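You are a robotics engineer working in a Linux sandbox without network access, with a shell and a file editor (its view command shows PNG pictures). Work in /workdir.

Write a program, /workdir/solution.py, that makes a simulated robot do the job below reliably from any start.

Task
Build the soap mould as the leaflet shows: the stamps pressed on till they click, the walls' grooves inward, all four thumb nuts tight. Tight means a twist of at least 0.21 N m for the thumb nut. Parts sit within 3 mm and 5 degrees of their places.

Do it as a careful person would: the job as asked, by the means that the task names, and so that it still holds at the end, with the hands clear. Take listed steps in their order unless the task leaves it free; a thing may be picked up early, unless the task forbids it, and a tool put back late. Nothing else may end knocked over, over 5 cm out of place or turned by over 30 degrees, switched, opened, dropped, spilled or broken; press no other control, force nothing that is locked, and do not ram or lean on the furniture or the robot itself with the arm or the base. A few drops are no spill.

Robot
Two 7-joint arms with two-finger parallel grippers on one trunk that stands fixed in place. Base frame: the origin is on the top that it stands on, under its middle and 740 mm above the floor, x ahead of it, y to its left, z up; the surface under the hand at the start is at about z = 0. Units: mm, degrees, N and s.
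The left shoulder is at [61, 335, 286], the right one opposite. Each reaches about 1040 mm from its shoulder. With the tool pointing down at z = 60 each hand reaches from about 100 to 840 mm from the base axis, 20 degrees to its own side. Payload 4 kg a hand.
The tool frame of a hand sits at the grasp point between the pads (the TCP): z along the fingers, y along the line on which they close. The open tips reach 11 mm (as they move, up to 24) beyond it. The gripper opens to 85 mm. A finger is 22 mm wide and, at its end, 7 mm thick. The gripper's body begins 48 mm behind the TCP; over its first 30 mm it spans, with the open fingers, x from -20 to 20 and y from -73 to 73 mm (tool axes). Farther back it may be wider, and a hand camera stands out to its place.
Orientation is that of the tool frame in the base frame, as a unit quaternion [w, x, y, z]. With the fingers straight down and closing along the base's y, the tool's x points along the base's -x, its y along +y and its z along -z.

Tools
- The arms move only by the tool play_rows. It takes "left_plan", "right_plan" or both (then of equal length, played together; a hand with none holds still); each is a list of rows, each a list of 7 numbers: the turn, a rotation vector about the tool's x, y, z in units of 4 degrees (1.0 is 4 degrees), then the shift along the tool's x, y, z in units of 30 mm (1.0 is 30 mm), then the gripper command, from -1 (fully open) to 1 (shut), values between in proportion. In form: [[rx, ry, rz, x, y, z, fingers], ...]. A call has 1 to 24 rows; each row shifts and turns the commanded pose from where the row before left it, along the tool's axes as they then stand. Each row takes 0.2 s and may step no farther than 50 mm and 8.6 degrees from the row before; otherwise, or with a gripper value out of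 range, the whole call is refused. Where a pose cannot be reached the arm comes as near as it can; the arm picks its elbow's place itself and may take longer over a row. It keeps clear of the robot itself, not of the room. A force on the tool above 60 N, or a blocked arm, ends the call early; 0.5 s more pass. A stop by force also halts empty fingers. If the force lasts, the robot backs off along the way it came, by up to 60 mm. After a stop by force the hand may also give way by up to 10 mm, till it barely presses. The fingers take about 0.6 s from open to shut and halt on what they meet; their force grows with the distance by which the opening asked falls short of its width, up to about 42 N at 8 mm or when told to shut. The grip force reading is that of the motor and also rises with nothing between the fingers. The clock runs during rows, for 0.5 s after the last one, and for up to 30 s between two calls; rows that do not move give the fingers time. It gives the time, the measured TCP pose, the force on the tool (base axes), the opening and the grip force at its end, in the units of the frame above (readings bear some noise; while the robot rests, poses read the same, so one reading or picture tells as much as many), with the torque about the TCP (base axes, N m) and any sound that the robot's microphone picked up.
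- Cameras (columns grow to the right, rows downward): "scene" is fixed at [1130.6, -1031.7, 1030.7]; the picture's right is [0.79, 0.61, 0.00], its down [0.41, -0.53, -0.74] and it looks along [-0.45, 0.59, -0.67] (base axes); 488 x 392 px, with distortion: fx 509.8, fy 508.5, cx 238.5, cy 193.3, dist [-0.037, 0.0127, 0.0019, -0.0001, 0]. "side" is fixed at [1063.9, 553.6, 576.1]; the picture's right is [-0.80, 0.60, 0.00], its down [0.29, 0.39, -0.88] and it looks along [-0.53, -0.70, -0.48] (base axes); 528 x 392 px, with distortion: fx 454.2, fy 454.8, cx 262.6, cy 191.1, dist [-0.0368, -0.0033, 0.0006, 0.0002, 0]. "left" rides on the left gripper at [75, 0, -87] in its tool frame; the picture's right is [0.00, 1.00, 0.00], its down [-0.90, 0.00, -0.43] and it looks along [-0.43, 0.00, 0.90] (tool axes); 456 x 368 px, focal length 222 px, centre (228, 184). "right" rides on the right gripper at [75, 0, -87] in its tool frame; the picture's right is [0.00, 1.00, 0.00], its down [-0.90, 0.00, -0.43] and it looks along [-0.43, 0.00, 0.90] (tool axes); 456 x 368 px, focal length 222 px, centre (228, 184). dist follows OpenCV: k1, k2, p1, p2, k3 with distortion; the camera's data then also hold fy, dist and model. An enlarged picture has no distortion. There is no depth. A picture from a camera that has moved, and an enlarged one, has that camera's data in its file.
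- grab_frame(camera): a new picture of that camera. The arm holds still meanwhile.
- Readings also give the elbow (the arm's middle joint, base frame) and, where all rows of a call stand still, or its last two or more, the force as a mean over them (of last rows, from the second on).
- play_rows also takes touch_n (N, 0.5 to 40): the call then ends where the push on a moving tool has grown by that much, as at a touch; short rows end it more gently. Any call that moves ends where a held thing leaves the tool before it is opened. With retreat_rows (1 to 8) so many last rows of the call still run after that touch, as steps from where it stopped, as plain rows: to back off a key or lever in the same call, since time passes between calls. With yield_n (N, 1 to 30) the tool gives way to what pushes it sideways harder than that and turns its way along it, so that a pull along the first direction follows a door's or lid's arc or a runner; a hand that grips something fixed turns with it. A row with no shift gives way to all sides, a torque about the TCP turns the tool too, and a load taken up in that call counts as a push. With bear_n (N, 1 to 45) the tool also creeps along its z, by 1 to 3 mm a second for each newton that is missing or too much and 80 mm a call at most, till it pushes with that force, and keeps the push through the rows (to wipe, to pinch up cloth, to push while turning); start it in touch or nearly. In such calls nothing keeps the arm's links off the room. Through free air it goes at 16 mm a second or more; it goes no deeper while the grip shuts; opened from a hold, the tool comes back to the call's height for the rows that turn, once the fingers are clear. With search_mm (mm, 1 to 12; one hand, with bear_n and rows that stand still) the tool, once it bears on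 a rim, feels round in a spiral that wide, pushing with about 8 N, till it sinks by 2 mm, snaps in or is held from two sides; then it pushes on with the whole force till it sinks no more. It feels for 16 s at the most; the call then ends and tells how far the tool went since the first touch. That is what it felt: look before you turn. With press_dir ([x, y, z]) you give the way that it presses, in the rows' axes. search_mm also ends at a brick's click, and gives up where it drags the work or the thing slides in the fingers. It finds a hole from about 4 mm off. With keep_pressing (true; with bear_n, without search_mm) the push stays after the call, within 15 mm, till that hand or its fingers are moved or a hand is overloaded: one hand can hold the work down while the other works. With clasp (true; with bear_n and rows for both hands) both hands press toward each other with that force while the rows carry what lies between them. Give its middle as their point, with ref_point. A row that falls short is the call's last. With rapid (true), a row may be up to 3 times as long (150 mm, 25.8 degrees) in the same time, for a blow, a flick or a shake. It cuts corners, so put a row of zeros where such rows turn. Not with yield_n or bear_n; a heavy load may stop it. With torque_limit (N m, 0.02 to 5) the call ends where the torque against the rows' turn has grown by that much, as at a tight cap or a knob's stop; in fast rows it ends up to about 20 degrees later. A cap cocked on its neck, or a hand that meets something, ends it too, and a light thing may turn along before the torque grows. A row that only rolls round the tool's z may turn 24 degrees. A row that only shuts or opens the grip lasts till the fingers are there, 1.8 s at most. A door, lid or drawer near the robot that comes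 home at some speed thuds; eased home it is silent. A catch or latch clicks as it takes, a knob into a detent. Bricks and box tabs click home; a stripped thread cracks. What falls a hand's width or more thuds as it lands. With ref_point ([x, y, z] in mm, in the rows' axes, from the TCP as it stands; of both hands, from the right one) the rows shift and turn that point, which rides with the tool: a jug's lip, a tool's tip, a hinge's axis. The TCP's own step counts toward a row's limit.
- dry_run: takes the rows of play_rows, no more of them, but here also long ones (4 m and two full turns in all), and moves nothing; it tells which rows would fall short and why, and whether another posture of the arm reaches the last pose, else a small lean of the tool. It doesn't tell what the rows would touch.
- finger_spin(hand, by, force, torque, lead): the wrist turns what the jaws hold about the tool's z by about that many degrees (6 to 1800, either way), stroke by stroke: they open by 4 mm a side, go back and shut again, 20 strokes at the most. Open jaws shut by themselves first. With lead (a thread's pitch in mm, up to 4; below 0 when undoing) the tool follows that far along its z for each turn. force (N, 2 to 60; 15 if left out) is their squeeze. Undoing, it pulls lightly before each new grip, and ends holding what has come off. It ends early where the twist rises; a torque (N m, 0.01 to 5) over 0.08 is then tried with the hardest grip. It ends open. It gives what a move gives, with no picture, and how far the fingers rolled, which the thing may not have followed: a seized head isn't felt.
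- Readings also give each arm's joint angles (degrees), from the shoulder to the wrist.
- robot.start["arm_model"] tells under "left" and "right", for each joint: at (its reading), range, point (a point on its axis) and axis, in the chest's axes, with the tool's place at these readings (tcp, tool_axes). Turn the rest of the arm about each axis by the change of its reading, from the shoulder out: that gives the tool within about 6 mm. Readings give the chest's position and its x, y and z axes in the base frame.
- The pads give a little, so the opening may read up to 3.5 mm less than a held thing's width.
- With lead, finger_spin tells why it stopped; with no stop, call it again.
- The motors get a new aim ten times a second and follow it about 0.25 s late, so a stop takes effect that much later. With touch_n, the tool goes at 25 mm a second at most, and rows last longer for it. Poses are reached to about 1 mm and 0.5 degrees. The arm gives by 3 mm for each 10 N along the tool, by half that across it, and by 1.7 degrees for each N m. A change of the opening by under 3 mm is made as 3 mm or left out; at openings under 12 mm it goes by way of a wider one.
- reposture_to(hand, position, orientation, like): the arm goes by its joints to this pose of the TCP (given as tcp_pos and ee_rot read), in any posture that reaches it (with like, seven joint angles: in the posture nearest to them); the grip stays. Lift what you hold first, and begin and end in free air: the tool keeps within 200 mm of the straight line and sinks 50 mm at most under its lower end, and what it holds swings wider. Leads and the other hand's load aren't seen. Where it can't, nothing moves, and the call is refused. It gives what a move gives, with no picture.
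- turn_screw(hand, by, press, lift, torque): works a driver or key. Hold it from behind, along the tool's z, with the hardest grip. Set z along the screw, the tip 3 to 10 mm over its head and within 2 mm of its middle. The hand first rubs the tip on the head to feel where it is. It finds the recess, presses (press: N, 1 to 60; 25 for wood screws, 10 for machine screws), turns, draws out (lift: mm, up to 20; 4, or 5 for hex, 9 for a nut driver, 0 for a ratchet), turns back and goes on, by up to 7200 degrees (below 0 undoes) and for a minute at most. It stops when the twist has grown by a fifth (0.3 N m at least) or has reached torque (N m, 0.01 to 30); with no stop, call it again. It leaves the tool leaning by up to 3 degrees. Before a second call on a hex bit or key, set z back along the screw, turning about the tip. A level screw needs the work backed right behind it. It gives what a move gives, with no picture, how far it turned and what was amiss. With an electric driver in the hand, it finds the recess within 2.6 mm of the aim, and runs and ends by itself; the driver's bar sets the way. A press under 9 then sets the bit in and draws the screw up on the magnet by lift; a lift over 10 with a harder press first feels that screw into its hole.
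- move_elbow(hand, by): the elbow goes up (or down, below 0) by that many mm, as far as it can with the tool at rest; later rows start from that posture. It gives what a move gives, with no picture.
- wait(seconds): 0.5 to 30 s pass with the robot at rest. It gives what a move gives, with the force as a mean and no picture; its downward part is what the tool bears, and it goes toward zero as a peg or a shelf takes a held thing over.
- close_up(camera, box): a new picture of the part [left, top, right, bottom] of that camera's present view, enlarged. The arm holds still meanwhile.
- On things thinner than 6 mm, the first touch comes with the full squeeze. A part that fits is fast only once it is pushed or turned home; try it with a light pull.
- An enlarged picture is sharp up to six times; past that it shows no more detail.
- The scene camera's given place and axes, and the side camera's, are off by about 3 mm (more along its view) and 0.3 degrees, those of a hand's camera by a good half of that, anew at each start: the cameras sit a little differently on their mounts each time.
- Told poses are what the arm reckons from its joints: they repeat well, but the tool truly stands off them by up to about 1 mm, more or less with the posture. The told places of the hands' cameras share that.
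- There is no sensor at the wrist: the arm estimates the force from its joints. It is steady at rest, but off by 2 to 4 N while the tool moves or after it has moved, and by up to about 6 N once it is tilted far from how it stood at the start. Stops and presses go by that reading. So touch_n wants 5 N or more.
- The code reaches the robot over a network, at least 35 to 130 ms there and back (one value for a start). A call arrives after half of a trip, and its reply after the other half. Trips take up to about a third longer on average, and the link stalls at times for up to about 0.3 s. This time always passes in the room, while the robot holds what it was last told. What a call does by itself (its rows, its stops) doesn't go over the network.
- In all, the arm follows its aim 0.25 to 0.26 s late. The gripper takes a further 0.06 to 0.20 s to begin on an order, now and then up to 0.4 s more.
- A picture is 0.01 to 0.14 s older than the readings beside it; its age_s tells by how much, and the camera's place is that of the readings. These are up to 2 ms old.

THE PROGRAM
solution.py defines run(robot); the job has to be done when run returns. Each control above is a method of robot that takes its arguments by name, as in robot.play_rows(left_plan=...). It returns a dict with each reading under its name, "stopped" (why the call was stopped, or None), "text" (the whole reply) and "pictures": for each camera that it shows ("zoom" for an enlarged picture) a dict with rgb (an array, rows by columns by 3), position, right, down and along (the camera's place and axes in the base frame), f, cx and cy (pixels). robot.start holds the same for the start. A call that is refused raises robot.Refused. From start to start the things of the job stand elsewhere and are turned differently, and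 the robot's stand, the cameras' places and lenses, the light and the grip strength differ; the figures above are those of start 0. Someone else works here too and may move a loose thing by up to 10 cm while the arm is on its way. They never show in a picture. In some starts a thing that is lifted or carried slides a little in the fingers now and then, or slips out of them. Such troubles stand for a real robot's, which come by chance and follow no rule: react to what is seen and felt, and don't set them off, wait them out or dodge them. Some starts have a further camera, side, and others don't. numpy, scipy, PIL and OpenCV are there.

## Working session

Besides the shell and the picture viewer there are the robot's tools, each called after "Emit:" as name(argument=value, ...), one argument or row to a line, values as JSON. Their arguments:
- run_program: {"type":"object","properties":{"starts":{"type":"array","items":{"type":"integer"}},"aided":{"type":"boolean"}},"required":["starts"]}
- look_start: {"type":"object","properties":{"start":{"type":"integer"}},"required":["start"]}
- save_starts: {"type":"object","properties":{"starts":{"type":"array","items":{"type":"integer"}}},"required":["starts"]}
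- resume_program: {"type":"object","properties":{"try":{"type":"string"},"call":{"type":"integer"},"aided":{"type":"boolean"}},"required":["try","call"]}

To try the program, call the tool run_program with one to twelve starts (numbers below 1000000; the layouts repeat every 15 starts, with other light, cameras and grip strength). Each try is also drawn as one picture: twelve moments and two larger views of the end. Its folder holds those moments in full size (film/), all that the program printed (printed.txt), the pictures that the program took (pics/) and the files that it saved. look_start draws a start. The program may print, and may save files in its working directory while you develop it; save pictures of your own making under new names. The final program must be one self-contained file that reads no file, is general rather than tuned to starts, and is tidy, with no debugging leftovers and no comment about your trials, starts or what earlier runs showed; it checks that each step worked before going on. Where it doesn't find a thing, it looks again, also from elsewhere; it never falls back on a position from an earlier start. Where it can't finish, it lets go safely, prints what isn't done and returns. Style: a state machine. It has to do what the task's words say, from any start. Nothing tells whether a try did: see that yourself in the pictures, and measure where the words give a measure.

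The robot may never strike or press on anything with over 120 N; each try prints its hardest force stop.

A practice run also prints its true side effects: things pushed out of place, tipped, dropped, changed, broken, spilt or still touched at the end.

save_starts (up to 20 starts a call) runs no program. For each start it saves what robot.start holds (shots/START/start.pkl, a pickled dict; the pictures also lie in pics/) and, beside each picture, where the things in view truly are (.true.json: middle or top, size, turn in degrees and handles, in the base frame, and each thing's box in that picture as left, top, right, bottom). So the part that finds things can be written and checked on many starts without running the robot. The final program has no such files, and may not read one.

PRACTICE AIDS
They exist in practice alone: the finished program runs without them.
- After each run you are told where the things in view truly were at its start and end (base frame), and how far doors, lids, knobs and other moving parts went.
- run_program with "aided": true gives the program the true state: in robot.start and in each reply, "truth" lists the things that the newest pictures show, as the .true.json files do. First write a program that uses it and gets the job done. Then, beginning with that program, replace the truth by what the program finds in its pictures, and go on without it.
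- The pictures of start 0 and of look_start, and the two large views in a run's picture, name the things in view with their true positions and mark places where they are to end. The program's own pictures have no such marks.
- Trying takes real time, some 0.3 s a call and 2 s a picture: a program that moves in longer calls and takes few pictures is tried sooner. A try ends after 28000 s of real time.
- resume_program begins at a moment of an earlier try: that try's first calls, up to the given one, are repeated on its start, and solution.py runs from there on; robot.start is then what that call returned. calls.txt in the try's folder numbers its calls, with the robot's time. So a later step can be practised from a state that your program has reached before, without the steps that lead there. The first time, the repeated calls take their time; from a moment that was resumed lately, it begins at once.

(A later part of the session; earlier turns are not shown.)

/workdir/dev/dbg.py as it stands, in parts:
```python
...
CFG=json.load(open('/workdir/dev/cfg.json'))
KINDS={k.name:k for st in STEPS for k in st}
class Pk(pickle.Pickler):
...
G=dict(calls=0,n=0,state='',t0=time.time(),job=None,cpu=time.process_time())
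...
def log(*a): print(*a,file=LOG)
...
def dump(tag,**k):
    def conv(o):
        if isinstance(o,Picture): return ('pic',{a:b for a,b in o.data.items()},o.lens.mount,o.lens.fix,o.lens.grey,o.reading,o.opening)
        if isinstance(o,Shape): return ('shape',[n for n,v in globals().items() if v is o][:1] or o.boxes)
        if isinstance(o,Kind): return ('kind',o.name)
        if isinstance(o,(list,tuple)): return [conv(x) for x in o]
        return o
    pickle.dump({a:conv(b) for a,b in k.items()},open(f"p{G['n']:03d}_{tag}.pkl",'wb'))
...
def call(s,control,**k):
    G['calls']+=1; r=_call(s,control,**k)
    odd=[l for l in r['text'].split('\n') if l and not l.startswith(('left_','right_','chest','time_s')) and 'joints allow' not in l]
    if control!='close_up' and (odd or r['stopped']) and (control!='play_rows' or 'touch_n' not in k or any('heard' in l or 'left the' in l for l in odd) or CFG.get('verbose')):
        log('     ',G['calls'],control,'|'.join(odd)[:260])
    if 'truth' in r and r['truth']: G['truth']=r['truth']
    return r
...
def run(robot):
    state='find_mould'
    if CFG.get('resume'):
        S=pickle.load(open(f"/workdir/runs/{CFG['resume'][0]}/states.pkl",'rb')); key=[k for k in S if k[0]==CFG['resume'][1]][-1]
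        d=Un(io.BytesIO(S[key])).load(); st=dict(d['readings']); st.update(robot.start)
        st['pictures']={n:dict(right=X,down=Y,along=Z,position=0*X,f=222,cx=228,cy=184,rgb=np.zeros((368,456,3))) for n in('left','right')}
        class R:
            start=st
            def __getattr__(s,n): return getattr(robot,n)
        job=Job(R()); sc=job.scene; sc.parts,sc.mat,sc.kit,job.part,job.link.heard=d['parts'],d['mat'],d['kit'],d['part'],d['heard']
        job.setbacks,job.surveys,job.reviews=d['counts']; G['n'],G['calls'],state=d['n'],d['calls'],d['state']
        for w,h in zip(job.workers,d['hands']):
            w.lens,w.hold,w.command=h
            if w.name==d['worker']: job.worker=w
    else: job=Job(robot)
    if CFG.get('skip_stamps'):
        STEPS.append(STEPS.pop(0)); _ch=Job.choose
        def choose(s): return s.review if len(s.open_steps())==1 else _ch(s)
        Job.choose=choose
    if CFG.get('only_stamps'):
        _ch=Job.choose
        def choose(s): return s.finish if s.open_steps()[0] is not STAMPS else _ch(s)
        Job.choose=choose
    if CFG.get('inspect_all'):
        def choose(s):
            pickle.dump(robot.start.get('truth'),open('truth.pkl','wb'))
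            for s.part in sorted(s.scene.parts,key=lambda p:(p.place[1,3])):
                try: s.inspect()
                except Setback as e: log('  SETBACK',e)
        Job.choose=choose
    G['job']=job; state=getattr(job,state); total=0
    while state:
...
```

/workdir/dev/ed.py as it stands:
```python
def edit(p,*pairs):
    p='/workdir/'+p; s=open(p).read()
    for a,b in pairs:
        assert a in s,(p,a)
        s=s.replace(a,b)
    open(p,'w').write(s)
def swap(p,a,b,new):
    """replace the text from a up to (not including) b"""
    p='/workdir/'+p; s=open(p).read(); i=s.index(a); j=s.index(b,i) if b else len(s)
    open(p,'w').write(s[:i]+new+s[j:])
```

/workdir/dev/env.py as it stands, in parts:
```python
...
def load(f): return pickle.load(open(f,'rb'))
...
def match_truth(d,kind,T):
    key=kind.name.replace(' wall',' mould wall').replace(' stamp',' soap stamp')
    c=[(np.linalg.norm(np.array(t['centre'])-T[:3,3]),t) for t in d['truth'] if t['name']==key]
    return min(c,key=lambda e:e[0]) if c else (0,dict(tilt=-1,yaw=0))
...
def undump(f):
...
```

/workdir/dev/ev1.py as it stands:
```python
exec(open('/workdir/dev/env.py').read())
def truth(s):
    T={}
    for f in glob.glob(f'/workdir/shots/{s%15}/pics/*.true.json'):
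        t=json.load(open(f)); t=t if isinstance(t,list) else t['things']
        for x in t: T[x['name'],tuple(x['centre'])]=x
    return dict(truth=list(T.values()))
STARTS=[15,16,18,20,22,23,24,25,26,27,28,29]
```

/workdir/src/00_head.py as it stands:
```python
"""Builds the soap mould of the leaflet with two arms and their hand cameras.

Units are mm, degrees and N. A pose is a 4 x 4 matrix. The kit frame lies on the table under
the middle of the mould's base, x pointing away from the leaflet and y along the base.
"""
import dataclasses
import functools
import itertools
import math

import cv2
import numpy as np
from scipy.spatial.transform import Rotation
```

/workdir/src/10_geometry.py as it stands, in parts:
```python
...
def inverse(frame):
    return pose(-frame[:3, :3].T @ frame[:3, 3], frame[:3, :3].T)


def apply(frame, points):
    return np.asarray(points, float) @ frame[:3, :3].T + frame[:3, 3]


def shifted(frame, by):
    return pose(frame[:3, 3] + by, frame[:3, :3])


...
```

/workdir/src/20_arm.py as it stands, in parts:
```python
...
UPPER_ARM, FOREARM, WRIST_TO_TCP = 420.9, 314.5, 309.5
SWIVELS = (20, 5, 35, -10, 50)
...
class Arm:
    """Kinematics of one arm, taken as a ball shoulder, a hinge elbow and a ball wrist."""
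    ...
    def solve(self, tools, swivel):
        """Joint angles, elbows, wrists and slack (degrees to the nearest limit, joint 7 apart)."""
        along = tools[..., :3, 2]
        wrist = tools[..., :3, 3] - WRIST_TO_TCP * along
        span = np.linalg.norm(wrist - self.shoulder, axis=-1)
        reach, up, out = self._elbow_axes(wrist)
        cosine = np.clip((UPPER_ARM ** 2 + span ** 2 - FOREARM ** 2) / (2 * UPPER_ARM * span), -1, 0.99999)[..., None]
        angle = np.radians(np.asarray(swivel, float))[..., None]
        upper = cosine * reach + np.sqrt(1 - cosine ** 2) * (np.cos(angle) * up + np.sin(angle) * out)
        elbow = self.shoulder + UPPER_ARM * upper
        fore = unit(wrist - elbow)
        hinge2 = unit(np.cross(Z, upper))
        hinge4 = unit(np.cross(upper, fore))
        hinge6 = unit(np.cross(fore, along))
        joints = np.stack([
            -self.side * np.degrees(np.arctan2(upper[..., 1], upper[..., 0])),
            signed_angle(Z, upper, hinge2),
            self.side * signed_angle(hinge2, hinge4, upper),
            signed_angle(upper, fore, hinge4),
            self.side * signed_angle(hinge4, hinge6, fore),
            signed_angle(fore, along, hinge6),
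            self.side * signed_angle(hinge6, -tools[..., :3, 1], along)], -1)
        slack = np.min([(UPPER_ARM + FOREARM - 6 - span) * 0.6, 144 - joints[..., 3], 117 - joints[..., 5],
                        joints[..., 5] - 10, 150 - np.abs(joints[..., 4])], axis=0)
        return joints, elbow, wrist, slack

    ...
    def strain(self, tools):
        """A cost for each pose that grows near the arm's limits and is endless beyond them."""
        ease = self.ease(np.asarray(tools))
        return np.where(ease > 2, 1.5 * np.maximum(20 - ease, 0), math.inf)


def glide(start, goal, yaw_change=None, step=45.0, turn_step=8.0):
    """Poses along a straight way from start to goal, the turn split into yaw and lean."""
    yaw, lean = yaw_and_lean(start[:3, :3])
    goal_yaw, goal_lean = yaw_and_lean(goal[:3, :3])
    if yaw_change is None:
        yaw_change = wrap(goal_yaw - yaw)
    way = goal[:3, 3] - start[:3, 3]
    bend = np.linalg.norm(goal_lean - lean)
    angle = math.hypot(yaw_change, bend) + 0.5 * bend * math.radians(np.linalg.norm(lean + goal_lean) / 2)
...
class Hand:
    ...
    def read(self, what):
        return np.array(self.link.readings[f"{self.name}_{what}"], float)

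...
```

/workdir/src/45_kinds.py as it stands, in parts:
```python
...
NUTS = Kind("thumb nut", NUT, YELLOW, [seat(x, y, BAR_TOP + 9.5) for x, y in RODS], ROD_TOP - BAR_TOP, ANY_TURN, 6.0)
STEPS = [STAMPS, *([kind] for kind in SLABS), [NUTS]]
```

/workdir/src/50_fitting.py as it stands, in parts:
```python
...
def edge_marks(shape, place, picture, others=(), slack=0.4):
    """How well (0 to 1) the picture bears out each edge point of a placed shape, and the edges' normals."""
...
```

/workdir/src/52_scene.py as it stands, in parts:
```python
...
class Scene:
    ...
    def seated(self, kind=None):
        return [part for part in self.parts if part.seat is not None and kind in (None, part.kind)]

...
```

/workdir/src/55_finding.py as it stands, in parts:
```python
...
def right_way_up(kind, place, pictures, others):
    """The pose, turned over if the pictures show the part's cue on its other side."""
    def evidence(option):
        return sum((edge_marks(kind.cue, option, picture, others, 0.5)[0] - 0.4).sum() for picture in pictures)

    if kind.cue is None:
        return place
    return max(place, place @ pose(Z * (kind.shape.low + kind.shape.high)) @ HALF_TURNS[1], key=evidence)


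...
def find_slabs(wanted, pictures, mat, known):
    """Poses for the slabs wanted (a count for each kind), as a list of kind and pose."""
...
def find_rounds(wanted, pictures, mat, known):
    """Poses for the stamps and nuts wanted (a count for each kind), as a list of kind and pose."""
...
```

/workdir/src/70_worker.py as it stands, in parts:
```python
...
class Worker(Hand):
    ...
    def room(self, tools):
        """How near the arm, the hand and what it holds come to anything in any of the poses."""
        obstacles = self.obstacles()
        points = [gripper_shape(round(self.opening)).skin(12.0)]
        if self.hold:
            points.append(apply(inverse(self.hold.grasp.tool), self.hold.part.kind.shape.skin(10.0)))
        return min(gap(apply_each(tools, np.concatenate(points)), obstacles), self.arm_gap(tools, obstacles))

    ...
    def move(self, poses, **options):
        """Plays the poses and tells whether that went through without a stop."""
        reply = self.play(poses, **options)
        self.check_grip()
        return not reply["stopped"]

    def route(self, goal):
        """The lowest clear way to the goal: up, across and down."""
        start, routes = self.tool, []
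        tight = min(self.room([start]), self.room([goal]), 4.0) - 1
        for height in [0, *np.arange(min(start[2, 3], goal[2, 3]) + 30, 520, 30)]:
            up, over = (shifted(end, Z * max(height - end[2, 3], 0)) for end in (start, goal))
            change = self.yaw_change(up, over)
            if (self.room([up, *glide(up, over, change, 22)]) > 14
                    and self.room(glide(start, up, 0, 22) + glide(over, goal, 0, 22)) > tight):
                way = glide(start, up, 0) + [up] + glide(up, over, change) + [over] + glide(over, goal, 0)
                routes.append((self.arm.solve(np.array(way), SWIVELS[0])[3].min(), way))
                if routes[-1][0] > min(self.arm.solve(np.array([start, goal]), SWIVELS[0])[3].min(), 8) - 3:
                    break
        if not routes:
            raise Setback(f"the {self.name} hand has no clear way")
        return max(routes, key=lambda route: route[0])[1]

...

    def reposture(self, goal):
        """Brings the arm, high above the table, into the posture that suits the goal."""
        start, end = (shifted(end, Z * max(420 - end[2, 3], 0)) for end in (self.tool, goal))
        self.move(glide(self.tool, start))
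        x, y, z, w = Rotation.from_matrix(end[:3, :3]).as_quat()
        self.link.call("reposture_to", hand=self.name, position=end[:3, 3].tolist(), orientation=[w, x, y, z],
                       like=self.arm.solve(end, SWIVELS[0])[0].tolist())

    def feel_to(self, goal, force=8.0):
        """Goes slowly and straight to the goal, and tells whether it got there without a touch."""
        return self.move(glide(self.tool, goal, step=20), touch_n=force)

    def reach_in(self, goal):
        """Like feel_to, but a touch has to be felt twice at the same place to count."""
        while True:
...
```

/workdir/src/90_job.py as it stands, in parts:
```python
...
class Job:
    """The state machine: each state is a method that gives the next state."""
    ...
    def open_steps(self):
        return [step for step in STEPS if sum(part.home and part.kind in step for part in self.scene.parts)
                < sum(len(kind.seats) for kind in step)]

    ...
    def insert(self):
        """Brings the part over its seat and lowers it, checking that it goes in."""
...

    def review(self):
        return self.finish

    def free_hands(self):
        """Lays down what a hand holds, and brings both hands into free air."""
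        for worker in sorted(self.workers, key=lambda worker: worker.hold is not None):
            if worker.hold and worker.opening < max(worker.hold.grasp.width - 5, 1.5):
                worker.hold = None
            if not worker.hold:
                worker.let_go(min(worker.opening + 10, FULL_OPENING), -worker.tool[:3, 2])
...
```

```bash
cd /workdir; sed -n 108,118p runs/020_start23/calls.txt | cut -c1-300; grep -h "out of reach\|REPOST" runs/020_start{15,24,16,18,20,22,25,26,27,28,29}/log.txt | cut -c1-220 | sed 's/hand out of reach, approached as far as the arm can//' | head -40; python3 - <<'E'
import pickle
d=pickle.load(open('/workdir/shots/8/start.pkl','rb'))
print(d['arm_model']['left'])
print(d['left_joint angles'],d['right_joint angles'],d['chest position'])
E
```

```text
108 212.6 s play_rows
109 212.7 s close_up
110 215.6 s play_rows
111 215.8 s close_up
112 222.2 s play_rows
113 223.0 s play_rows
114 226.2 s play_rows
115 227.5 s play_rows
116 229.3 s play_rows
117 230.3 s play_rows
118 231.5 s play_rows
      126 play_rows right : row 5 (row 5: joint 1 at its end (1 is at the shoulder); short by 8.0 mm and 0.0 degrees)
      127 play_rows right : row 3 (row 3: joint 1 at its end (1 is at the shoulder); short by 25.0 mm and 0.0 degrees)
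      128 play_rows right : row 1 (row 1: joint 1 at its end (1 is at the shoulder); short by 22.0 mm and 1.0 degrees)
      131 play_rows right : row 3 (row 3: joint 1 at its end (1 is at the shoulder); short by 42.0 mm and 5.0 degrees)
      132 play_rows right : row 3 (row 3: joint 1 at its end (1 is at the shoulder); short by 42.0 mm and 5.0 degrees)
      133 play_rows right : row 1 (row 1: joint 1 at its end (1 is at the shoulder); short by 20.0 mm and 1.0 degrees)
    REPOSTURE right [ 46.5  41.4 -25.7  27.3  18.4 113.1 -44. ]
      82 play_rows left : row 20 (row 20: joint 1 at its end (1 is at the shoulder); short by 33.0 mm and 1.0 degrees)
      84 play_rows left : row 3 (row 3: joint 1 at its end (1 is at the shoulder); short by 39.0 mm and 1.0 degrees)
      85 play_rows left : row 1 (row 1: joint 1 at its end (1 is at the shoulder); short by 26.0 mm and 0.0 degrees)
      108 play_rows left : row 3 (row 3: joint 1 at its end (1 is at the shoulder); short by 8.0 mm and 2.0 degrees)
      109 play_rows left : row 3 (row 3: joint 1 at its end (1 is at the shoulder); short by 20.0 mm and 6.0 degrees)
      110 play_rows left : row 1 (row 1: joint 1 at its end (1 is at the shoulder); short by 26.0 mm and 0.0 degrees)
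      113 play_rows left : row 3 (row 3: joint 1 at its end (1 is at the shoulder); short by 30.0 mm and 6.0 degrees)
      114 play_rows left : row 3 (row 3: joint 1 at its end (1 is at the shoulder); short by 29.0 mm and 7.0 degrees)
      115 play_rows left : row 1 (row 1: joint 1 at its end (1 is at the shoulder); short by 29.0 mm and 0.0 degrees)
      122 play_rows left : row 4 (row 4: joint 1 at its end (1 is at the shoulder); short by 7.0 mm and 1.0 degrees)
      123 play_rows left : row 3 (row 3: joint 1 at its end (1 is at the shoulder); short by 43.0 mm and 3.0 degrees)
      124 play_rows left : row 1 (row 1: joint 1 at its end (1 is at the shoulder); short by 11.0 mm and 0.0 degrees)
{'at': [-8.41, 12.71, -36.94, 86.92, 7.68, 82.95, 151.17], 'range': [[-175.0, 175.0], [-126.0, 126.0], [-175.0, 175.0], [2.0, 145.0], [-175.0, 175.0], [-117.0, 117.0], [-175.0, 175.0]], 'point': [[60.0, 330.0, -128.3], [59.2, 335.3, 0.0], [104.1, 348.4, 205.3], [146.9, 349.6, 411.3], [325.2, 244.3, 386.5], [417.3, 193.5, 373.4], [417.2, 193.5, 206.0]], 'axis': [[0.0, 0.0, -1.0], [-0.1462, 0.9893, 0.0], [0.2177, 0.0322, 0.9755], [0.4631, 0.8764, -0.1323], [0.8696, -0.4781, -0.1232], [0.4818, 0.8763, 0.0003], [-0.0002, 0.0005, -1.0]], 'slides': [False, False, False, False, False, False, False], 'tcp': [417.1, 193.5, 63.9], 'tool_axes': [[-1.0, -0.0005, 0.0002], [-0.0005, 1.0, 0.0005], [-0.0002, 0.0005, -1.0]]}
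[-8.4, 12.7, -36.9, 86.9, 7.7, 82.9, 151.2] [-12.6, 12.2, -41.5, 82.4, 8.0, 88.5, 151.6] [-0.2, -0.1, 285.7]
```

```bash
cd /workdir; cat > /tmp/a1.py <<'E'
exec(open('/workdir/dev/ev1.py').read())
st=load('/workdir/shots/8/start.pkl'); arms={n:Arm(n,st) for n in('left','right')}
for s,rng in((23,range(20,44)),(15,range(18,34))):
  for f in sorted(glob.glob(f'/workdir/runs/020_start{s}/p*_insp.pkl')):
    if int(f.split('/p')[-1][:3]) not in rng: continue
    d=load(f)
    for p in d['pictures']:
        T=p[5]; 
        n='left' if (s==23 and T[1,3]>150) else 'right'
        a=arms[n]; j,e,w,sl=a.solve(T,20)
        print(s,f[-13:-9],n,T[:3,3].round(),'wrist',(w-a.shoulder).round(),j.round(),round(float(sl)))
for s in range(15):
    t=truth(s)['truth']; c=np.array([x['centre'] for x in t if any(k in x['name'] for k in('stamp','wall','divider','bar','nut'))])
    d=[np.linalg.norm(c[:,:2]-a.shoulder[:2],axis=1) for a in arms.values()]
    print(s,'nearest to shoulder',np.min(d,0).min().round(),'other arm there',np.max(d,0)[np.min(d,0).argmin()].round(),'farthest',np.min(d,0).max().round(), [x['centre'] for x in t if 'base' in x['name']])
E
timeout 200 python3 -u /tmp/a1.py
```

```text
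23 p020 right [ 557. -215.  166.] wrist [497. 115. 190.] [ -6.  38. -32.  86.  21.  63.  -0.] 53
23 p020 right [ 557. -215.  166.] wrist [497. 115. 190.] [ -6.  38. -32.  86.  21.  63.  -0.] 53
23 p020 right [439. -95. 166.] wrist [378. 236. 190.] [  7.  31. -37.  99.  22.  57.   7.] 45
23 p020 right [439. -95. 166.] wrist [378. 236. 190.] [  7.  31. -37.  99.  22.  57.   7.] 45
23 p023 right [ 658. -201.  115.] wrist [598. 129. 139.] [  1.  52. -25.  64.  21.  68.  35.] 49
23 p023 right [630. -79. 117.] wrist [570. 251. 140.] [ 13.  54. -24.  60.  21.  70.  54.] 47
23 p023 right [ 604. -175.  114.] wrist [543. 155. 138.] [  2.  47. -27.  77.  22.  62. 103.] 52
23 p025 right [353.  13. 137.] wrist [383. 253. 134.] [ 12.  37. -33. 100.  -7.  50. 100.] 40
23 p025 left [264. 217. 163.] wrist [ 203. -113.  186.] [-43.  16. -85. 135.  22.  46. 107.] 9
23 p027 right [335.  62. 140.] wrist [365. 304. 137.] [ 19.  38. -32.  97.  -6.  50. 109.] 40
23 p027 left [205. 248. 164.] wrist [146. -82. 188.] [ -78.   15. -121.  144.   18.   46.   93.] 0
23 p029 left [179. 189. 167.] wrist [ 119. -141.  190.] [ -49.   15. -113.  141.   19.   47.  147.] 3
23 p029 right [210.  68. 165.] wrist [151. 397. 189.] [ 42.  29. -40. 103.  22.  55. -60.] 41
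23 p031 left [174. 192. 161.] wrist [ 113. -137.  185.] [ -49.   15. -113.  143.   20.   45.  -34.] 1
23 p031 left [176. 178. 180.] wrist [ 117. -152.  204.] [ -50.   15. -116.  138.   18.   50.  161.] 6
23 p034 left [409. 151. 117.] wrist [ 347. -178.  141.] [  -1.   31.  -39.  113.   27.   45. -114.] 31
23 p034 left [295. 269. 105.] wrist [237. -62. 129.] [ -30.   21.  -56.  139.   33.   34. -113.] 5
23 p034 right [359. 140. 117.] wrist [298. 471. 141.] [ 43.  46. -27.  78.  23.  61.  76.] 51
23 p037 right [363. 143.  96.] wrist [305. 408. 112.] [ 36.  44. -29.  91.  19.  41.  20.] 31
23 p037 left [280. 251. 116.] wrist [220. -79. 140.] [ -31.   19.  -63.  140.   31.   35. -146.] 4
23 p037 right [233. 149.  95.] wrist [173. 413. 112.] [ 46.  38. -32. 104.  28.  34.  27.] 24
23 p039 left [214. 153. 133.] wrist [ 244. -264.  130.] [ 17.  29. -41. 119.  15.  62. 157.] 25
23 p039 left [175. 192. 182.] wrist [ 115. -140.  206.] [ -58.   16. -123.  139.   17.   51.  148.] 5
23 p042 left [344. 391.  97.] wrist [329. 106. 114.] [-47.  30. -40. 123.  17.  44. 101.] 21
23 p042 left [258. 524.  92.] wrist [200. 320.  90.] [-83.  35. -35. 118.   6.  51. 136.] 26
23 p042 left [243. 452. 121.] wrist [310. 122. 118.] [-53.  29. -42. 125.  27.  61. 126.] 19
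15 p019 right [ 342. -407.  167.] wrist [346. -75. 184.] [-49.  24. -49. 116.  21.  62. -87.] 28
15 p019 right [ 342. -407.  167.] wrist [346. -75. 184.] [-49.  24. -49. 116.  21.  62. -87.] 28
15 p019 right [ 405. -345.  169.] wrist [346. -16. 192.] [-42.  22. -52. 117.  22.  51.  53.] 27
15 p019 right [ 405. -345.  169.] wrist [346. -16. 192.] [-42.  22. -52. 117.  22.  51.  53.] 27
15 p022 right [ 682. -412.  107.] wrist [622. -82. 131.] [-18.  55. -24.  59.  21.  70.  56.] 47
15 p022 right [ 560. -312.   95.] wrist [500.  18. 119.] [-16.  42. -30.  92.  25.  52.  52.] 42
15 p022 right [ 540. -334.  107.] wrist [479.  -4. 131.] [-20.  39. -31.  96.  25.  51. -81.] 41
15 p026 right [ 350. -351.  167.] wrist [356. -21. 183.] [-40.  24. -49. 116.  18.  62. -94.] 28
15 p026 right [ 350. -351.  167.] wrist [356. -21. 183.] [-40.  24. -49. 116.  18.  62. -94.] 28
15 p026 right [ 347. -228.  166.] wrist [286. 102. 189.] [-29.  19. -61. 124.  23.  48. -31.] 20
15 p026 right [ 347. -228.  166.] wrist [286. 102. 189.] [-29.  19. -61. 124.  23.  48. -31.] 20
15 p029 right [ 559. -182.  109.] wrist [501. 149. 133.] [  -0.   43.  -29.   87.   23.   57. -125.] 47
15 p029 right [ 715. -288.   97.] wrist [654.  43. 121.] [  -5.   60.  -23.   51.   21.   73. -119.] 38
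15 p029 right [ 620. -176.  109.] wrist [561. 153. 133.] [  2.  49. -26.  73.  22.  63. -45.] 53
15 p031 right [395. 116. 164.] wrist [337. 446. 187.] [ 38.  43. -28.  74.  20.  68. -53.] 49
15 p031 right [401.  -6. 165.] wrist [407. 324. 181.] [  21.   39.  -31.   84.   11.   70. -126.] 47
0 nearest to shoulder 300.0 other arm there 793.0 farthest 648.0 [[432.0, -137.0, 60.0]]
1 nearest to shoulder 376.0 other arm there 811.0 farthest 730.0 [[492.0, 32.0, 60.0]]
2 nearest to shoulder 432.0 other arm there 768.0 farthest 691.0 [[485.0, 6.0, 60.0]]
3 nearest to shoulder 365.0 other arm there 721.0 farthest 676.0 [[483.0, -17.0, 60.0]]
4 nearest to shoulder 338.0 other arm there 719.0 farthest 701.0 [[481.0, -49.0, 60.0]]
5 nearest to shoulder 319.0 other arm there 762.0 farthest 688.0 [[469.0, 17.0, 60.0]]
6 nearest to shoulder 333.0 other arm there 725.0 farthest 720.0 [[483.0, -39.0, 60.0]]
7 nearest to shoulder 344.0 other arm there 742.0 farthest 681.0 [[448.0, -34.0, 60.0]]
8 nearest to shoulder 94.0 other arm there 586.0 farthest 735.0 [[369.0, -7.0, 60.0]]
9 nearest to shoulder 151.0 other arm there 533.0 farthest 798.0 [[413.0, -35.0, 60.0]]
10 nearest to shoulder 305.0 other arm there 844.0 farthest 621.0 [[432.0, -39.0, 60.0]]
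11 nearest to shoulder 305.0 other arm there 733.0 farthest 711.0 [[456.0, -16.0, 60.0]]
12 nearest to shoulder 408.0 other arm there 788.0 farthest 673.0 [[469.0, -34.0, 60.0]]
13 nearest to shoulder 410.0 other arm there 697.0 farthest 692.0 [[472.0, 55.0, 60.0]]
14 nearest to shoulder 322.0 other arm there 706.0 farthest 608.0 [[407.0, -69.0, 60.0]]
```

```bash
cd /workdir; python3 - <<'E'
from dev.ed import *
edit('src/20_arm.py',
('''        slack = np.min([(UPPER_ARM + FOREARM - 6 - span) * 0.6, 144 - joints[..., 3], 117 - joints[..., 5],
                        joints[..., 5] - 10, 150 - np.abs(joints[..., 4])], axis=0)
''','''        steepest = np.degrees(np.arcsin(reach[..., 2]) + np.arccos(cosine[..., 0]))
        slack = np.min([(UPPER_ARM + FOREARM - 6 - span) * 0.6, (88 - steepest) * 2.5, 144 - joints[..., 3],
                        117 - joints[..., 5], joints[..., 5] - 10, 150 - np.abs(joints[..., 4])], axis=0)
'''),
('''        """Joint angles, elbows, wrists and slack (degrees to the nearest limit, joint 7 apart)."""
''','''        """Joint angles, elbows, wrists and slack (degrees to the nearest limit, joint 7 apart).

        An upright upper arm counts as a limit: past it the shoulder winds up.
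        """
'''),
('''        return np.where(ease > 2, 1.5 * np.maximum(20 - ease, 0), math.inf)
''','''        return np.where(ease > 2, 1.5 * np.maximum(20 - ease, 0), math.inf)

    def sweep(self, start, goal, yaw_change, step=45.0):
        """Like glide, but on an arc round the shoulder."""
        ends = np.array([complex(*(end[:2, 3] - self.shoulder[:2])) for end in (start, goal)])
        stretch = np.abs(ends).max() * abs(np.subtract(*np.log(ends))) / (abs(np.subtract(*ends)) + 1e-6)
        way = np.array(glide(start, goal, yaw_change, step / max(stretch, 1)))
        spots = np.exp(np.linspace(*np.log(ends), len(way) + 1)[1:])
        way[:, :2, 3] = self.shoulder[:2] + np.column_stack([spots.real, spots.imag])
        return list(way)
'''))
edit('src/70_worker.py',
("self.room([up, *glide(up, over, change, 22)])","self.room([up, *self.arm.sweep(up, over, change, 22)])"),
("[up] + glide(up, over, change) + [over]","[up] + self.arm.sweep(up, over, change) + [over]"))
swap('src/70_worker.py','    def reposture(self, goal):','    def feel_to','''    def reposture(self, goal):
        """Brings the arm, high above the table, into the posture that suits the goal, or else into that of rest."""
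        start, end = (shifted(end, Z * max(self.rest_pose[2, 3] - end[2, 3], 0)) for end in (self.tool, goal))
        self.move(glide(self.tool, start))
        for end in (end, self.rest_pose, start):
            joints, _, _, slack = self.arm.solve(end, SWIVELS[0])
            x, y, z, w = Rotation.from_matrix(end[:3, :3]).as_quat()
            if slack > 0:
                with contextlib.suppress(Setback):
                    self.link.call("reposture_to", hand=self.name, position=end[:3, 3].tolist(),
                                   orientation=[w, x, y, z], like=joints.tolist())
                    return

''')
edit('src/00_head.py',('import dataclasses','import contextlib\nimport dataclasses'))
edit('src/55_finding.py',("        return sum((edge_marks(kind.cue, option, picture, others, 0.5)[0] - 0.4).sum() for picture in pictures)",
"        return sum((edge_marks(kind.cue, option, picture, others, 0.5)[0] - chance).sum() for picture in pictures)"),
('''    if kind.cue is None:
        return place
''','''    if kind.cue is None:
        return place
    chance = 0.52 if kind.is_round else 0.32
'''))
edit('src/90_job.py',('''    def review(self):
        return self.finish
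''','''    def review(self):
        """Has each nut tried once more, since tightening one can slacken another."""
        if self.reviews:
            return self.finish
        self.reviews += 1
        for part in self.scene.seated(NUTS):
            part.home = False
        return self.choose
'''))
edit('dev/dbg.py',("KINDS={k.name:k","import re\n_m=re.search(r'start(\\d+)',os.getcwd())\nif _m: CFG.update(CFG.get('modes',{}).get(_m.group(1),{}))\nKINDS={k.name:k"),
("    state='find_mould'\n","""    state='find_mould'
    if not _m and CFG.get('modes') and 'left_tcp_pos' in robot.start:
        def dist(k):
            d=pickle.load(open(f'/workdir/shots/{int(k)%15}/start.pkl','rb')); return sum(np.linalg.norm(np.subtract(d[a],robot.start[a])) for a in('left_tcp_pos','right_tcp_pos'))
        k=min(CFG['modes'],key=dist)
        if dist(k)<15: CFG.update(CFG['modes'][k])
    log(os.getcwd(),{k:v for k,v in CFG.items() if k!='modes'})
"""),
("        log('     ',G['calls'],control,'|'.join(odd)[:260])","        log('     ',G['calls'],control,'|'.join(odd)[:260].replace('hand out of reach, approached as far as the arm can',''),[s.readings[n+'_joint angles'] for n in('left','right') if n+' hand out of reach' in r['text']] or '')"),
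("    if CFG.get('inspect_all'):","""    if CFG.get('only_nuts'):
        STEPS.insert(0,STEPS.pop()); _ch=Job.choose
        def choose(s): return s.finish if s.open_steps()[0] is not STEPS[0] else _ch(s)
        def tighten(s): return s.done
        Job.choose=choose; Job.tighten=tighten
    if CFG.get('inspect_all'):"""))
E
echo '{"max_setbacks":2,"dump":1,"modes":{"19":{"skip_stamps":1},"28":{"only_stamps":1},"26":{"only_nuts":1},"23":{"skip_stamps":1}}}' > dev/cfg.json; ./build.sh dev/dbg.py
cat > /tmp/a2.py <<'E'
exec(open('/workdir/dev/ev1.py').read())
for s in STARTS:
    d=undump(glob.glob(f'/workdir/runs/020_start{s}/p*_survey.pkl')[0]); tr=truth(s); t0=time.time()
    wanted={k:v for k,v in d['wanted']}; known=[tuple(x) for x in d['known']]
    sl=find_slabs(wanted,d['pictures'],d['mat'],known); t1=time.time()
    ro=find_rounds(wanted,d['pictures'],d['mat'],known+[(k.shape,T) for k,T in sl])
    pickle.dump([(k.name,T) for k,T in sl+ro],open(f'/workdir/dev/found_020_{s}.pkl','wb'))
    bad=[(k.name,round(match_truth(tr,k,T)[0],1)) for k,T in sl+ro if match_truth(tr,k,T)[0]>4.5]
    missed=[(t['name'],apply(inverse(d['mat']),t['centre']).round(),t.get('tilt')) for t in tr['truth'] if any(x in t['name'] for x in('stamp','nut','wall','divider','clamp')) and min(np.linalg.norm(np.array(t['centre'])-T[:3,3]) for _,T in sl+ro)>8]
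    print(s,len(sl),len(ro),'bad',bad,'missed',missed,round(t1-t0),round(time.time()-t1))
E
nohup python3 -u /tmp/a2.py > /tmp/a2.out 2>&1 &
head -12 runs/020_start16/log.txt | cut -c1-200
```

```text
[0 t0 r0 c0] find_mould  right
  SETBACK the right camera does not show the base clearly
[16 t27 r63 c2] recover  right
[23 t42 r91 c2] find_mould  right
    cal right [-0.82  0.77  2.52 -0.21 -0.11 -0.06] [ 0.62 -0.91 -0.44  0.01  0.01  0.01] [0.07 0.08]
    cal left [-2.1   1.92 -2.91  0.12 -0.03 -0.  ] [ 0.92 -2.06 -0.43  0.    0.    0.06] [0.06 0.08]
[49 t94 r205 c4] survey  left
    found 9 of 9 short w [  13. -289.   37.] 0; clamp b [  2. 299.  29.] 180; short w [   2. -176.   37.] 0; cross d [  3. 249.  35.] 0; long wa [  87. -338.   37.] 0; long wa [  40. -448.   11.] 91; 
    found 10 of 10 honey s [138. -59.  21.] 5; honey s [216. -62.  21.] 8; thumb n [133. 247.  23.] 4; thumb n [230.  53.  13.] 59; thumb n [174. 373.  24.] 10; thumb n [206. 315.  25.] 5; mint st [ 1
    inspect d[2, 3, 4, 5] long wall 0.89 [  40.3 -448.2   10.6] tilt 90 yaw 178.6
    inspect d[6, 7, 8, 9] long wall 0.89 [  87.5 -338.1   36.3] tilt 0 yaw 2.2
    inspect d[10, 11, 12, 13] short wall 0.92 [  13.7 -288.8   36.5] tilt 0 yaw 177.7
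```

Emit:
run_program(
  starts=[19,28,26,23],
)

```text
start 19: the program ran to its end; ended at 2055 s after 762 calls; force stops 0; side effects: none; picture: runs/021_start19/film.png
truly, at the start (base frame, mm): soap mould base middle [481.0, -49.0, 60.0], turned 104.0 degrees; long mould wall middle [615.0, -402.0, 37.0], turned 12.0 degrees; short mould wall middle [537.0, -274.0, 37.0], turned -166.0 degrees; long mould wall middle [567.0, -332.0, 37.0], turned -166.0 degrees; short mould wall middle [524.0, -219.0, 37.0], turned -166.0 degrees; long divider middle [443.0, 117.0, 35.0], turned -166.0 degrees; cross divider middle [433.0, 156.0, 35.0], turned -166.0 degrees; clamp bar middle [412.0, 243.0, 30.0], turned -166.0 degrees; cross divider middle [424.0, 195.0, 35.0], turned -166.0 degrees; clamp bar middle [397.0, 305.0, 30.0], turned -166.0 degrees; lavender soap stamp middle [676.0, -163.0, 20.0], turned -76.0 degrees; mint soap stamp middle [742.0, -170.0, 15.0], turned 104.0 degrees; honey soap stamp middle [645.0, -94.0, 20.0], turned -82.0 degrees; honey soap stamp middle [656.0, 8.0, 20.0], turned 100.0 degrees; mint soap stamp middle [699.0, -203.0, 20.0], turned -161.0 degrees; lavender soap stamp middle [720.0, -264.0, 20.0], turned 104.0 degrees
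truly, at the end (base frame, mm): soap mould base middle [480.0, -48.0, 60.0], turned 104.0 degrees; long mould wall middle [564.0, -28.0, 54.0], turned 104.0 degrees; short mould wall middle [501.0, -134.0, 55.0], turned 14.0 degrees; long mould wall middle [396.0, -69.0, 54.0], turned -76.0 degrees; short mould wall middle [459.0, 37.0, 55.0], turned -166.0 degrees; long divider middle [481.0, -48.0, 53.0], turned -76.0 degrees; cross divider middle [487.0, -75.0, 53.0], turned -166.0 degrees; clamp bar middle [456.0, 56.0, 83.0], turned 13.0 degrees; cross divider middle [474.0, -21.0, 53.0], turned -166.0 degrees; clamp bar middle [506.0, -153.0, 83.0], turned -166.0 degrees; lavender soap stamp middle [676.0, -163.0, 20.0], turned -76.0 degrees; mint soap stamp middle [744.0, -170.0, 14.0], turned 105.0 degrees; honey soap stamp middle [645.0, -94.0, 20.0], turned -82.0 degrees; honey soap stamp middle [656.0, 8.0, 20.0], turned 100.0 degrees; mint soap stamp middle [699.0, -203.0, 20.0], turned -161.0 degrees; lavender soap stamp middle [720.0, -264.0, 20.0], turned 104.0 degrees
Setback 519 the thumb nut is not where it was
Setback 568 the thumb nut leaves no room for the fingers
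Not done: 2 of 2, honey stamp.
Not done: 2 of 2, mint stamp.
Not done: 2 of 2, lavender stamp.
home 13 setbacks 2 real 9037

start 28: the program ran to its end; ended at 594 s after 315 calls; force stops 0; side effects: none; picture: runs/021_start28/film.png
truly, at the start (base frame, mm): soap mould base middle [472.0, 55.0, 60.0], turned 84.0 degrees; long mould wall middle [470.0, -389.0, 11.0], turned 173.0 degrees; short mould wall middle [452.0, -176.0, 37.0], turned 174.0 degrees; long mould wall middle [460.0, -241.0, 37.0], turned 174.0 degrees; short mould wall middle [457.0, -121.0, 37.0], turned 174.0 degrees; long divider middle [491.0, 224.0, 35.0], turned 174.0 degrees; cross divider middle [495.0, 263.0, 35.0], turned 174.0 degrees; clamp bar middle [504.0, 353.0, 30.0], turned 174.0 degrees; cross divider middle [499.0, 303.0, 35.0], turned 174.0 degrees; clamp bar middle [510.0, 417.0, 30.0], turned 174.0 degrees; lavender soap stamp middle [680.0, -231.0, 6.0], turned -111.0 degrees; mint soap stamp middle [633.0, -63.0, 20.0], turned -43.0 degrees; honey soap stamp middle [667.0, -337.0, 6.0], turned 110.0 degrees; honey soap stamp middle [744.0, 228.0, 6.0], turned -109.0 degrees; mint soap stamp middle [572.0, -210.0, 20.0], turned 68.0 degrees; lavender soap stamp middle [608.0, -151.0, 20.0], turned -101.0 degrees
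truly, at the end (base frame, mm): soap mould base middle [474.0, 56.0, 60.0], turned 84.0 degrees; long mould wall middle [386.0, -393.0, 11.0], turned 173.0 degrees; short mould wall middle [452.0, -176.0, 37.0], turned 174.0 degrees; long mould wall middle [460.0, -241.0, 37.0], turned 174.0 degrees; short mould wall middle [457.0, -121.0, 37.0], turned 174.0 degrees; long divider middle [491.0, 224.0, 35.0], turned 174.0 degrees; cross divider middle [495.0, 263.0, 35.0], turned 174.0 degrees; clamp bar middle [504.0, 353.0, 30.0], turned 174.0 degrees; cross divider middle [499.0, 303.0, 35.0], turned 174.0 degrees; clamp bar middle [510.0, 417.0, 30.0], turned 174.0 degrees; lavender soap stamp middle [507.0, -3.0, 38.0], turned -35.0 degrees; mint soap stamp middle [513.0, 52.0, 38.0], turned 4.0 degrees; honey soap stamp middle [430.0, 4.0, 38.0], turned 16.0 degrees; honey soap stamp middle [518.0, 108.0, 38.0], turned -77.0 degrees; mint soap stamp middle [435.0, 60.0, 38.0], turned 42.0 degrees; lavender soap stamp middle [441.0, 116.0, 38.0], turned -78.0 degrees
Not done: 2 of 2, long wall.
Not done: 2 of 2, short wall.
Not done: 1 of 1, long divider.
Not done: 2 of 2, cross divider.
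Not done: 2 of 2, clamp bar.
Not done: 4 of 4, thumb nut.
home 6 setbacks 0 real 1827

start 26: the program ran to its end; ended at 590 s after 295 calls; force stops 0; side effects: none; picture: runs/021_start26/film.png
truly, at the start (base frame, mm): soap mould base middle [456.0, -16.0, 60.0], turned 105.0 degrees; long mould wall middle [493.0, -401.0, 37.0], turned 21.0 degrees; short mould wall middle [517.0, -240.0, 37.0], turned -165.0 degrees; long mould wall middle [547.0, -298.0, 37.0], turned -165.0 degrees; short mould wall middle [503.0, -186.0, 37.0], turned -165.0 degrees; long divider middle [415.0, 149.0, 35.0], turned -165.0 degrees; cross divider middle [405.0, 187.0, 35.0], turned -165.0 degrees; clamp bar middle [382.0, 274.0, 30.0], turned -165.0 degrees; cross divider middle [394.0, 226.0, 35.0], turned -165.0 degrees; clamp bar middle [365.0, 336.0, 30.0], turned -165.0 degrees; lavender soap stamp middle [771.0, -348.0, 14.0], turned 130.0 degrees; mint soap stamp middle [723.0, -289.0, 20.0], turned 33.0 degrees; honey soap stamp middle [675.0, 95.0, 6.0], turned -116.0 degrees; honey soap stamp middle [681.0, 41.0, 6.0], turned -92.0 degrees; mint soap stamp middle [671.0, -38.0, 20.0], turned -124.0 degrees; lavender soap stamp middle [623.0, -79.0, 20.0], turned 141.0 degrees
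truly, at the end (base frame, mm): soap mould base middle [456.0, -17.0, 60.0], turned 105.0 degrees; long mould wall middle [493.0, -401.0, 37.0], turned 21.0 degrees; short mould wall middle [517.0, -240.0, 37.0], turned -165.0 degrees; long mould wall middle [547.0, -298.0, 37.0], turned -165.0 degrees; short mould wall middle [503.0, -186.0, 37.0], turned -165.0 degrees; long divider middle [415.0, 149.0, 35.0], turned -165.0 degrees; cross divider middle [405.0, 187.0, 35.0], turned -165.0 degrees; clamp bar middle [382.0, 274.0, 30.0], turned -165.0 degrees; cross divider middle [394.0, 226.0, 35.0], turned -165.0 degrees; clamp bar middle [365.0, 336.0, 30.0], turned -165.0 degrees; lavender soap stamp middle [770.0, -348.0, 13.0], turned 131.0 degrees; mint soap stamp middle [723.0, -289.0, 20.0], turned 33.0 degrees; honey soap stamp middle [675.0, 95.0, 6.0], turned -116.0 degrees; honey soap stamp middle [681.0, 41.0, 6.0], turned -92.0 degrees; mint soap stamp middle [671.0, -38.0, 20.0], turned -124.0 degrees; lavender soap stamp middle [623.0, -79.0, 20.0], turned 141.0 degrees
Setback 72 the thumb nut leaves no room for the fingers
Setback 132 the thumb nut left the fingers
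Setback 295 no thumb nut is in sight
home 3 setbacks 3 real 1496

start 23: the program ran to its end; ended at 327 s after 170 calls; force stops 0; side effects: none; picture: runs/021_start23/film.png
truly, at the start (base frame, mm): soap mould base middle [369.0, -7.0, 60.0], turned 135.0 degrees; long mould wall middle [674.0, -291.0, 20.0], turned 65.0 degrees; short mould wall middle [533.0, -170.0, 37.0], turned -135.0 degrees; long mould wall middle [589.0, -205.0, 37.0], turned -135.0 degrees; short mould wall middle [543.0, -110.0, 37.0], turned -135.0 degrees; long divider middle [250.0, 115.0, 35.0], turned -135.0 degrees; cross divider middle [222.0, 143.0, 35.0], turned -135.0 degrees; clamp bar middle [159.0, 207.0, 30.0], turned -135.0 degrees; cross divider middle [194.0, 172.0, 35.0], turned -135.0 degrees; clamp bar middle [114.0, 253.0, 30.0], turned -135.0 degrees; lavender soap stamp middle [730.0, -113.0, 20.0], turned 135.0 degrees; mint soap stamp middle [627.0, 9.0, 20.0], turned -89.0 degrees; honey soap stamp middle [630.0, -86.0, 20.0], turned 53.0 degrees; honey soap stamp middle [282.0, 245.0, 20.0], turned 171.0 degrees; mint soap stamp middle [591.0, 71.0, 20.0], turned -80.0 degrees; lavender soap stamp middle [743.0, -59.0, 13.0], turned -172.0 degrees
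truly, at the end (base frame, mm): soap mould base middle [368.0, -7.0, 60.0], turned 135.0 degrees; long mould wall middle [675.0, -291.0, 20.0], turned 65.0 degrees; short mould wall middle [533.0, -170.0, 37.0], turned -135.0 degrees; long mould wall middle [307.0, -69.0, 55.0], turned -45.0 degrees; short mould wall middle [543.0, -110.0, 37.0], turned -135.0 degrees; long divider middle [250.0, 115.0, 35.0], turned -135.0 degrees; cross divider middle [222.0, 143.0, 35.0], turned -135.0 degrees; clamp bar middle [159.0, 207.0, 30.0], turned -135.0 degrees; cross divider middle [194.0, 172.0, 35.0], turned -135.0 degrees; clamp bar middle [114.0, 253.0, 30.0], turned -135.0 degrees; lavender soap stamp middle [730.0, -113.0, 20.0], turned 135.0 degrees; mint soap stamp middle [627.0, 9.0, 20.0], turned -89.0 degrees; honey soap stamp middle [630.0, -86.0, 20.0], turned 53.0 degrees; honey soap stamp middle [282.0, 245.0, 20.0], turned 171.0 degrees; mint soap stamp middle [591.0, 71.0, 20.0], turned -80.0 degrees; lavender soap stamp middle [743.0, -59.0, 13.0], turned -172.0 degrees
Setback 39 the left hand has no clear way
Setback 131 the long wall is not clearly seen in the fingers
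Setback 170 the left hand has no clear way
home 1 setbacks 3 real 796
```

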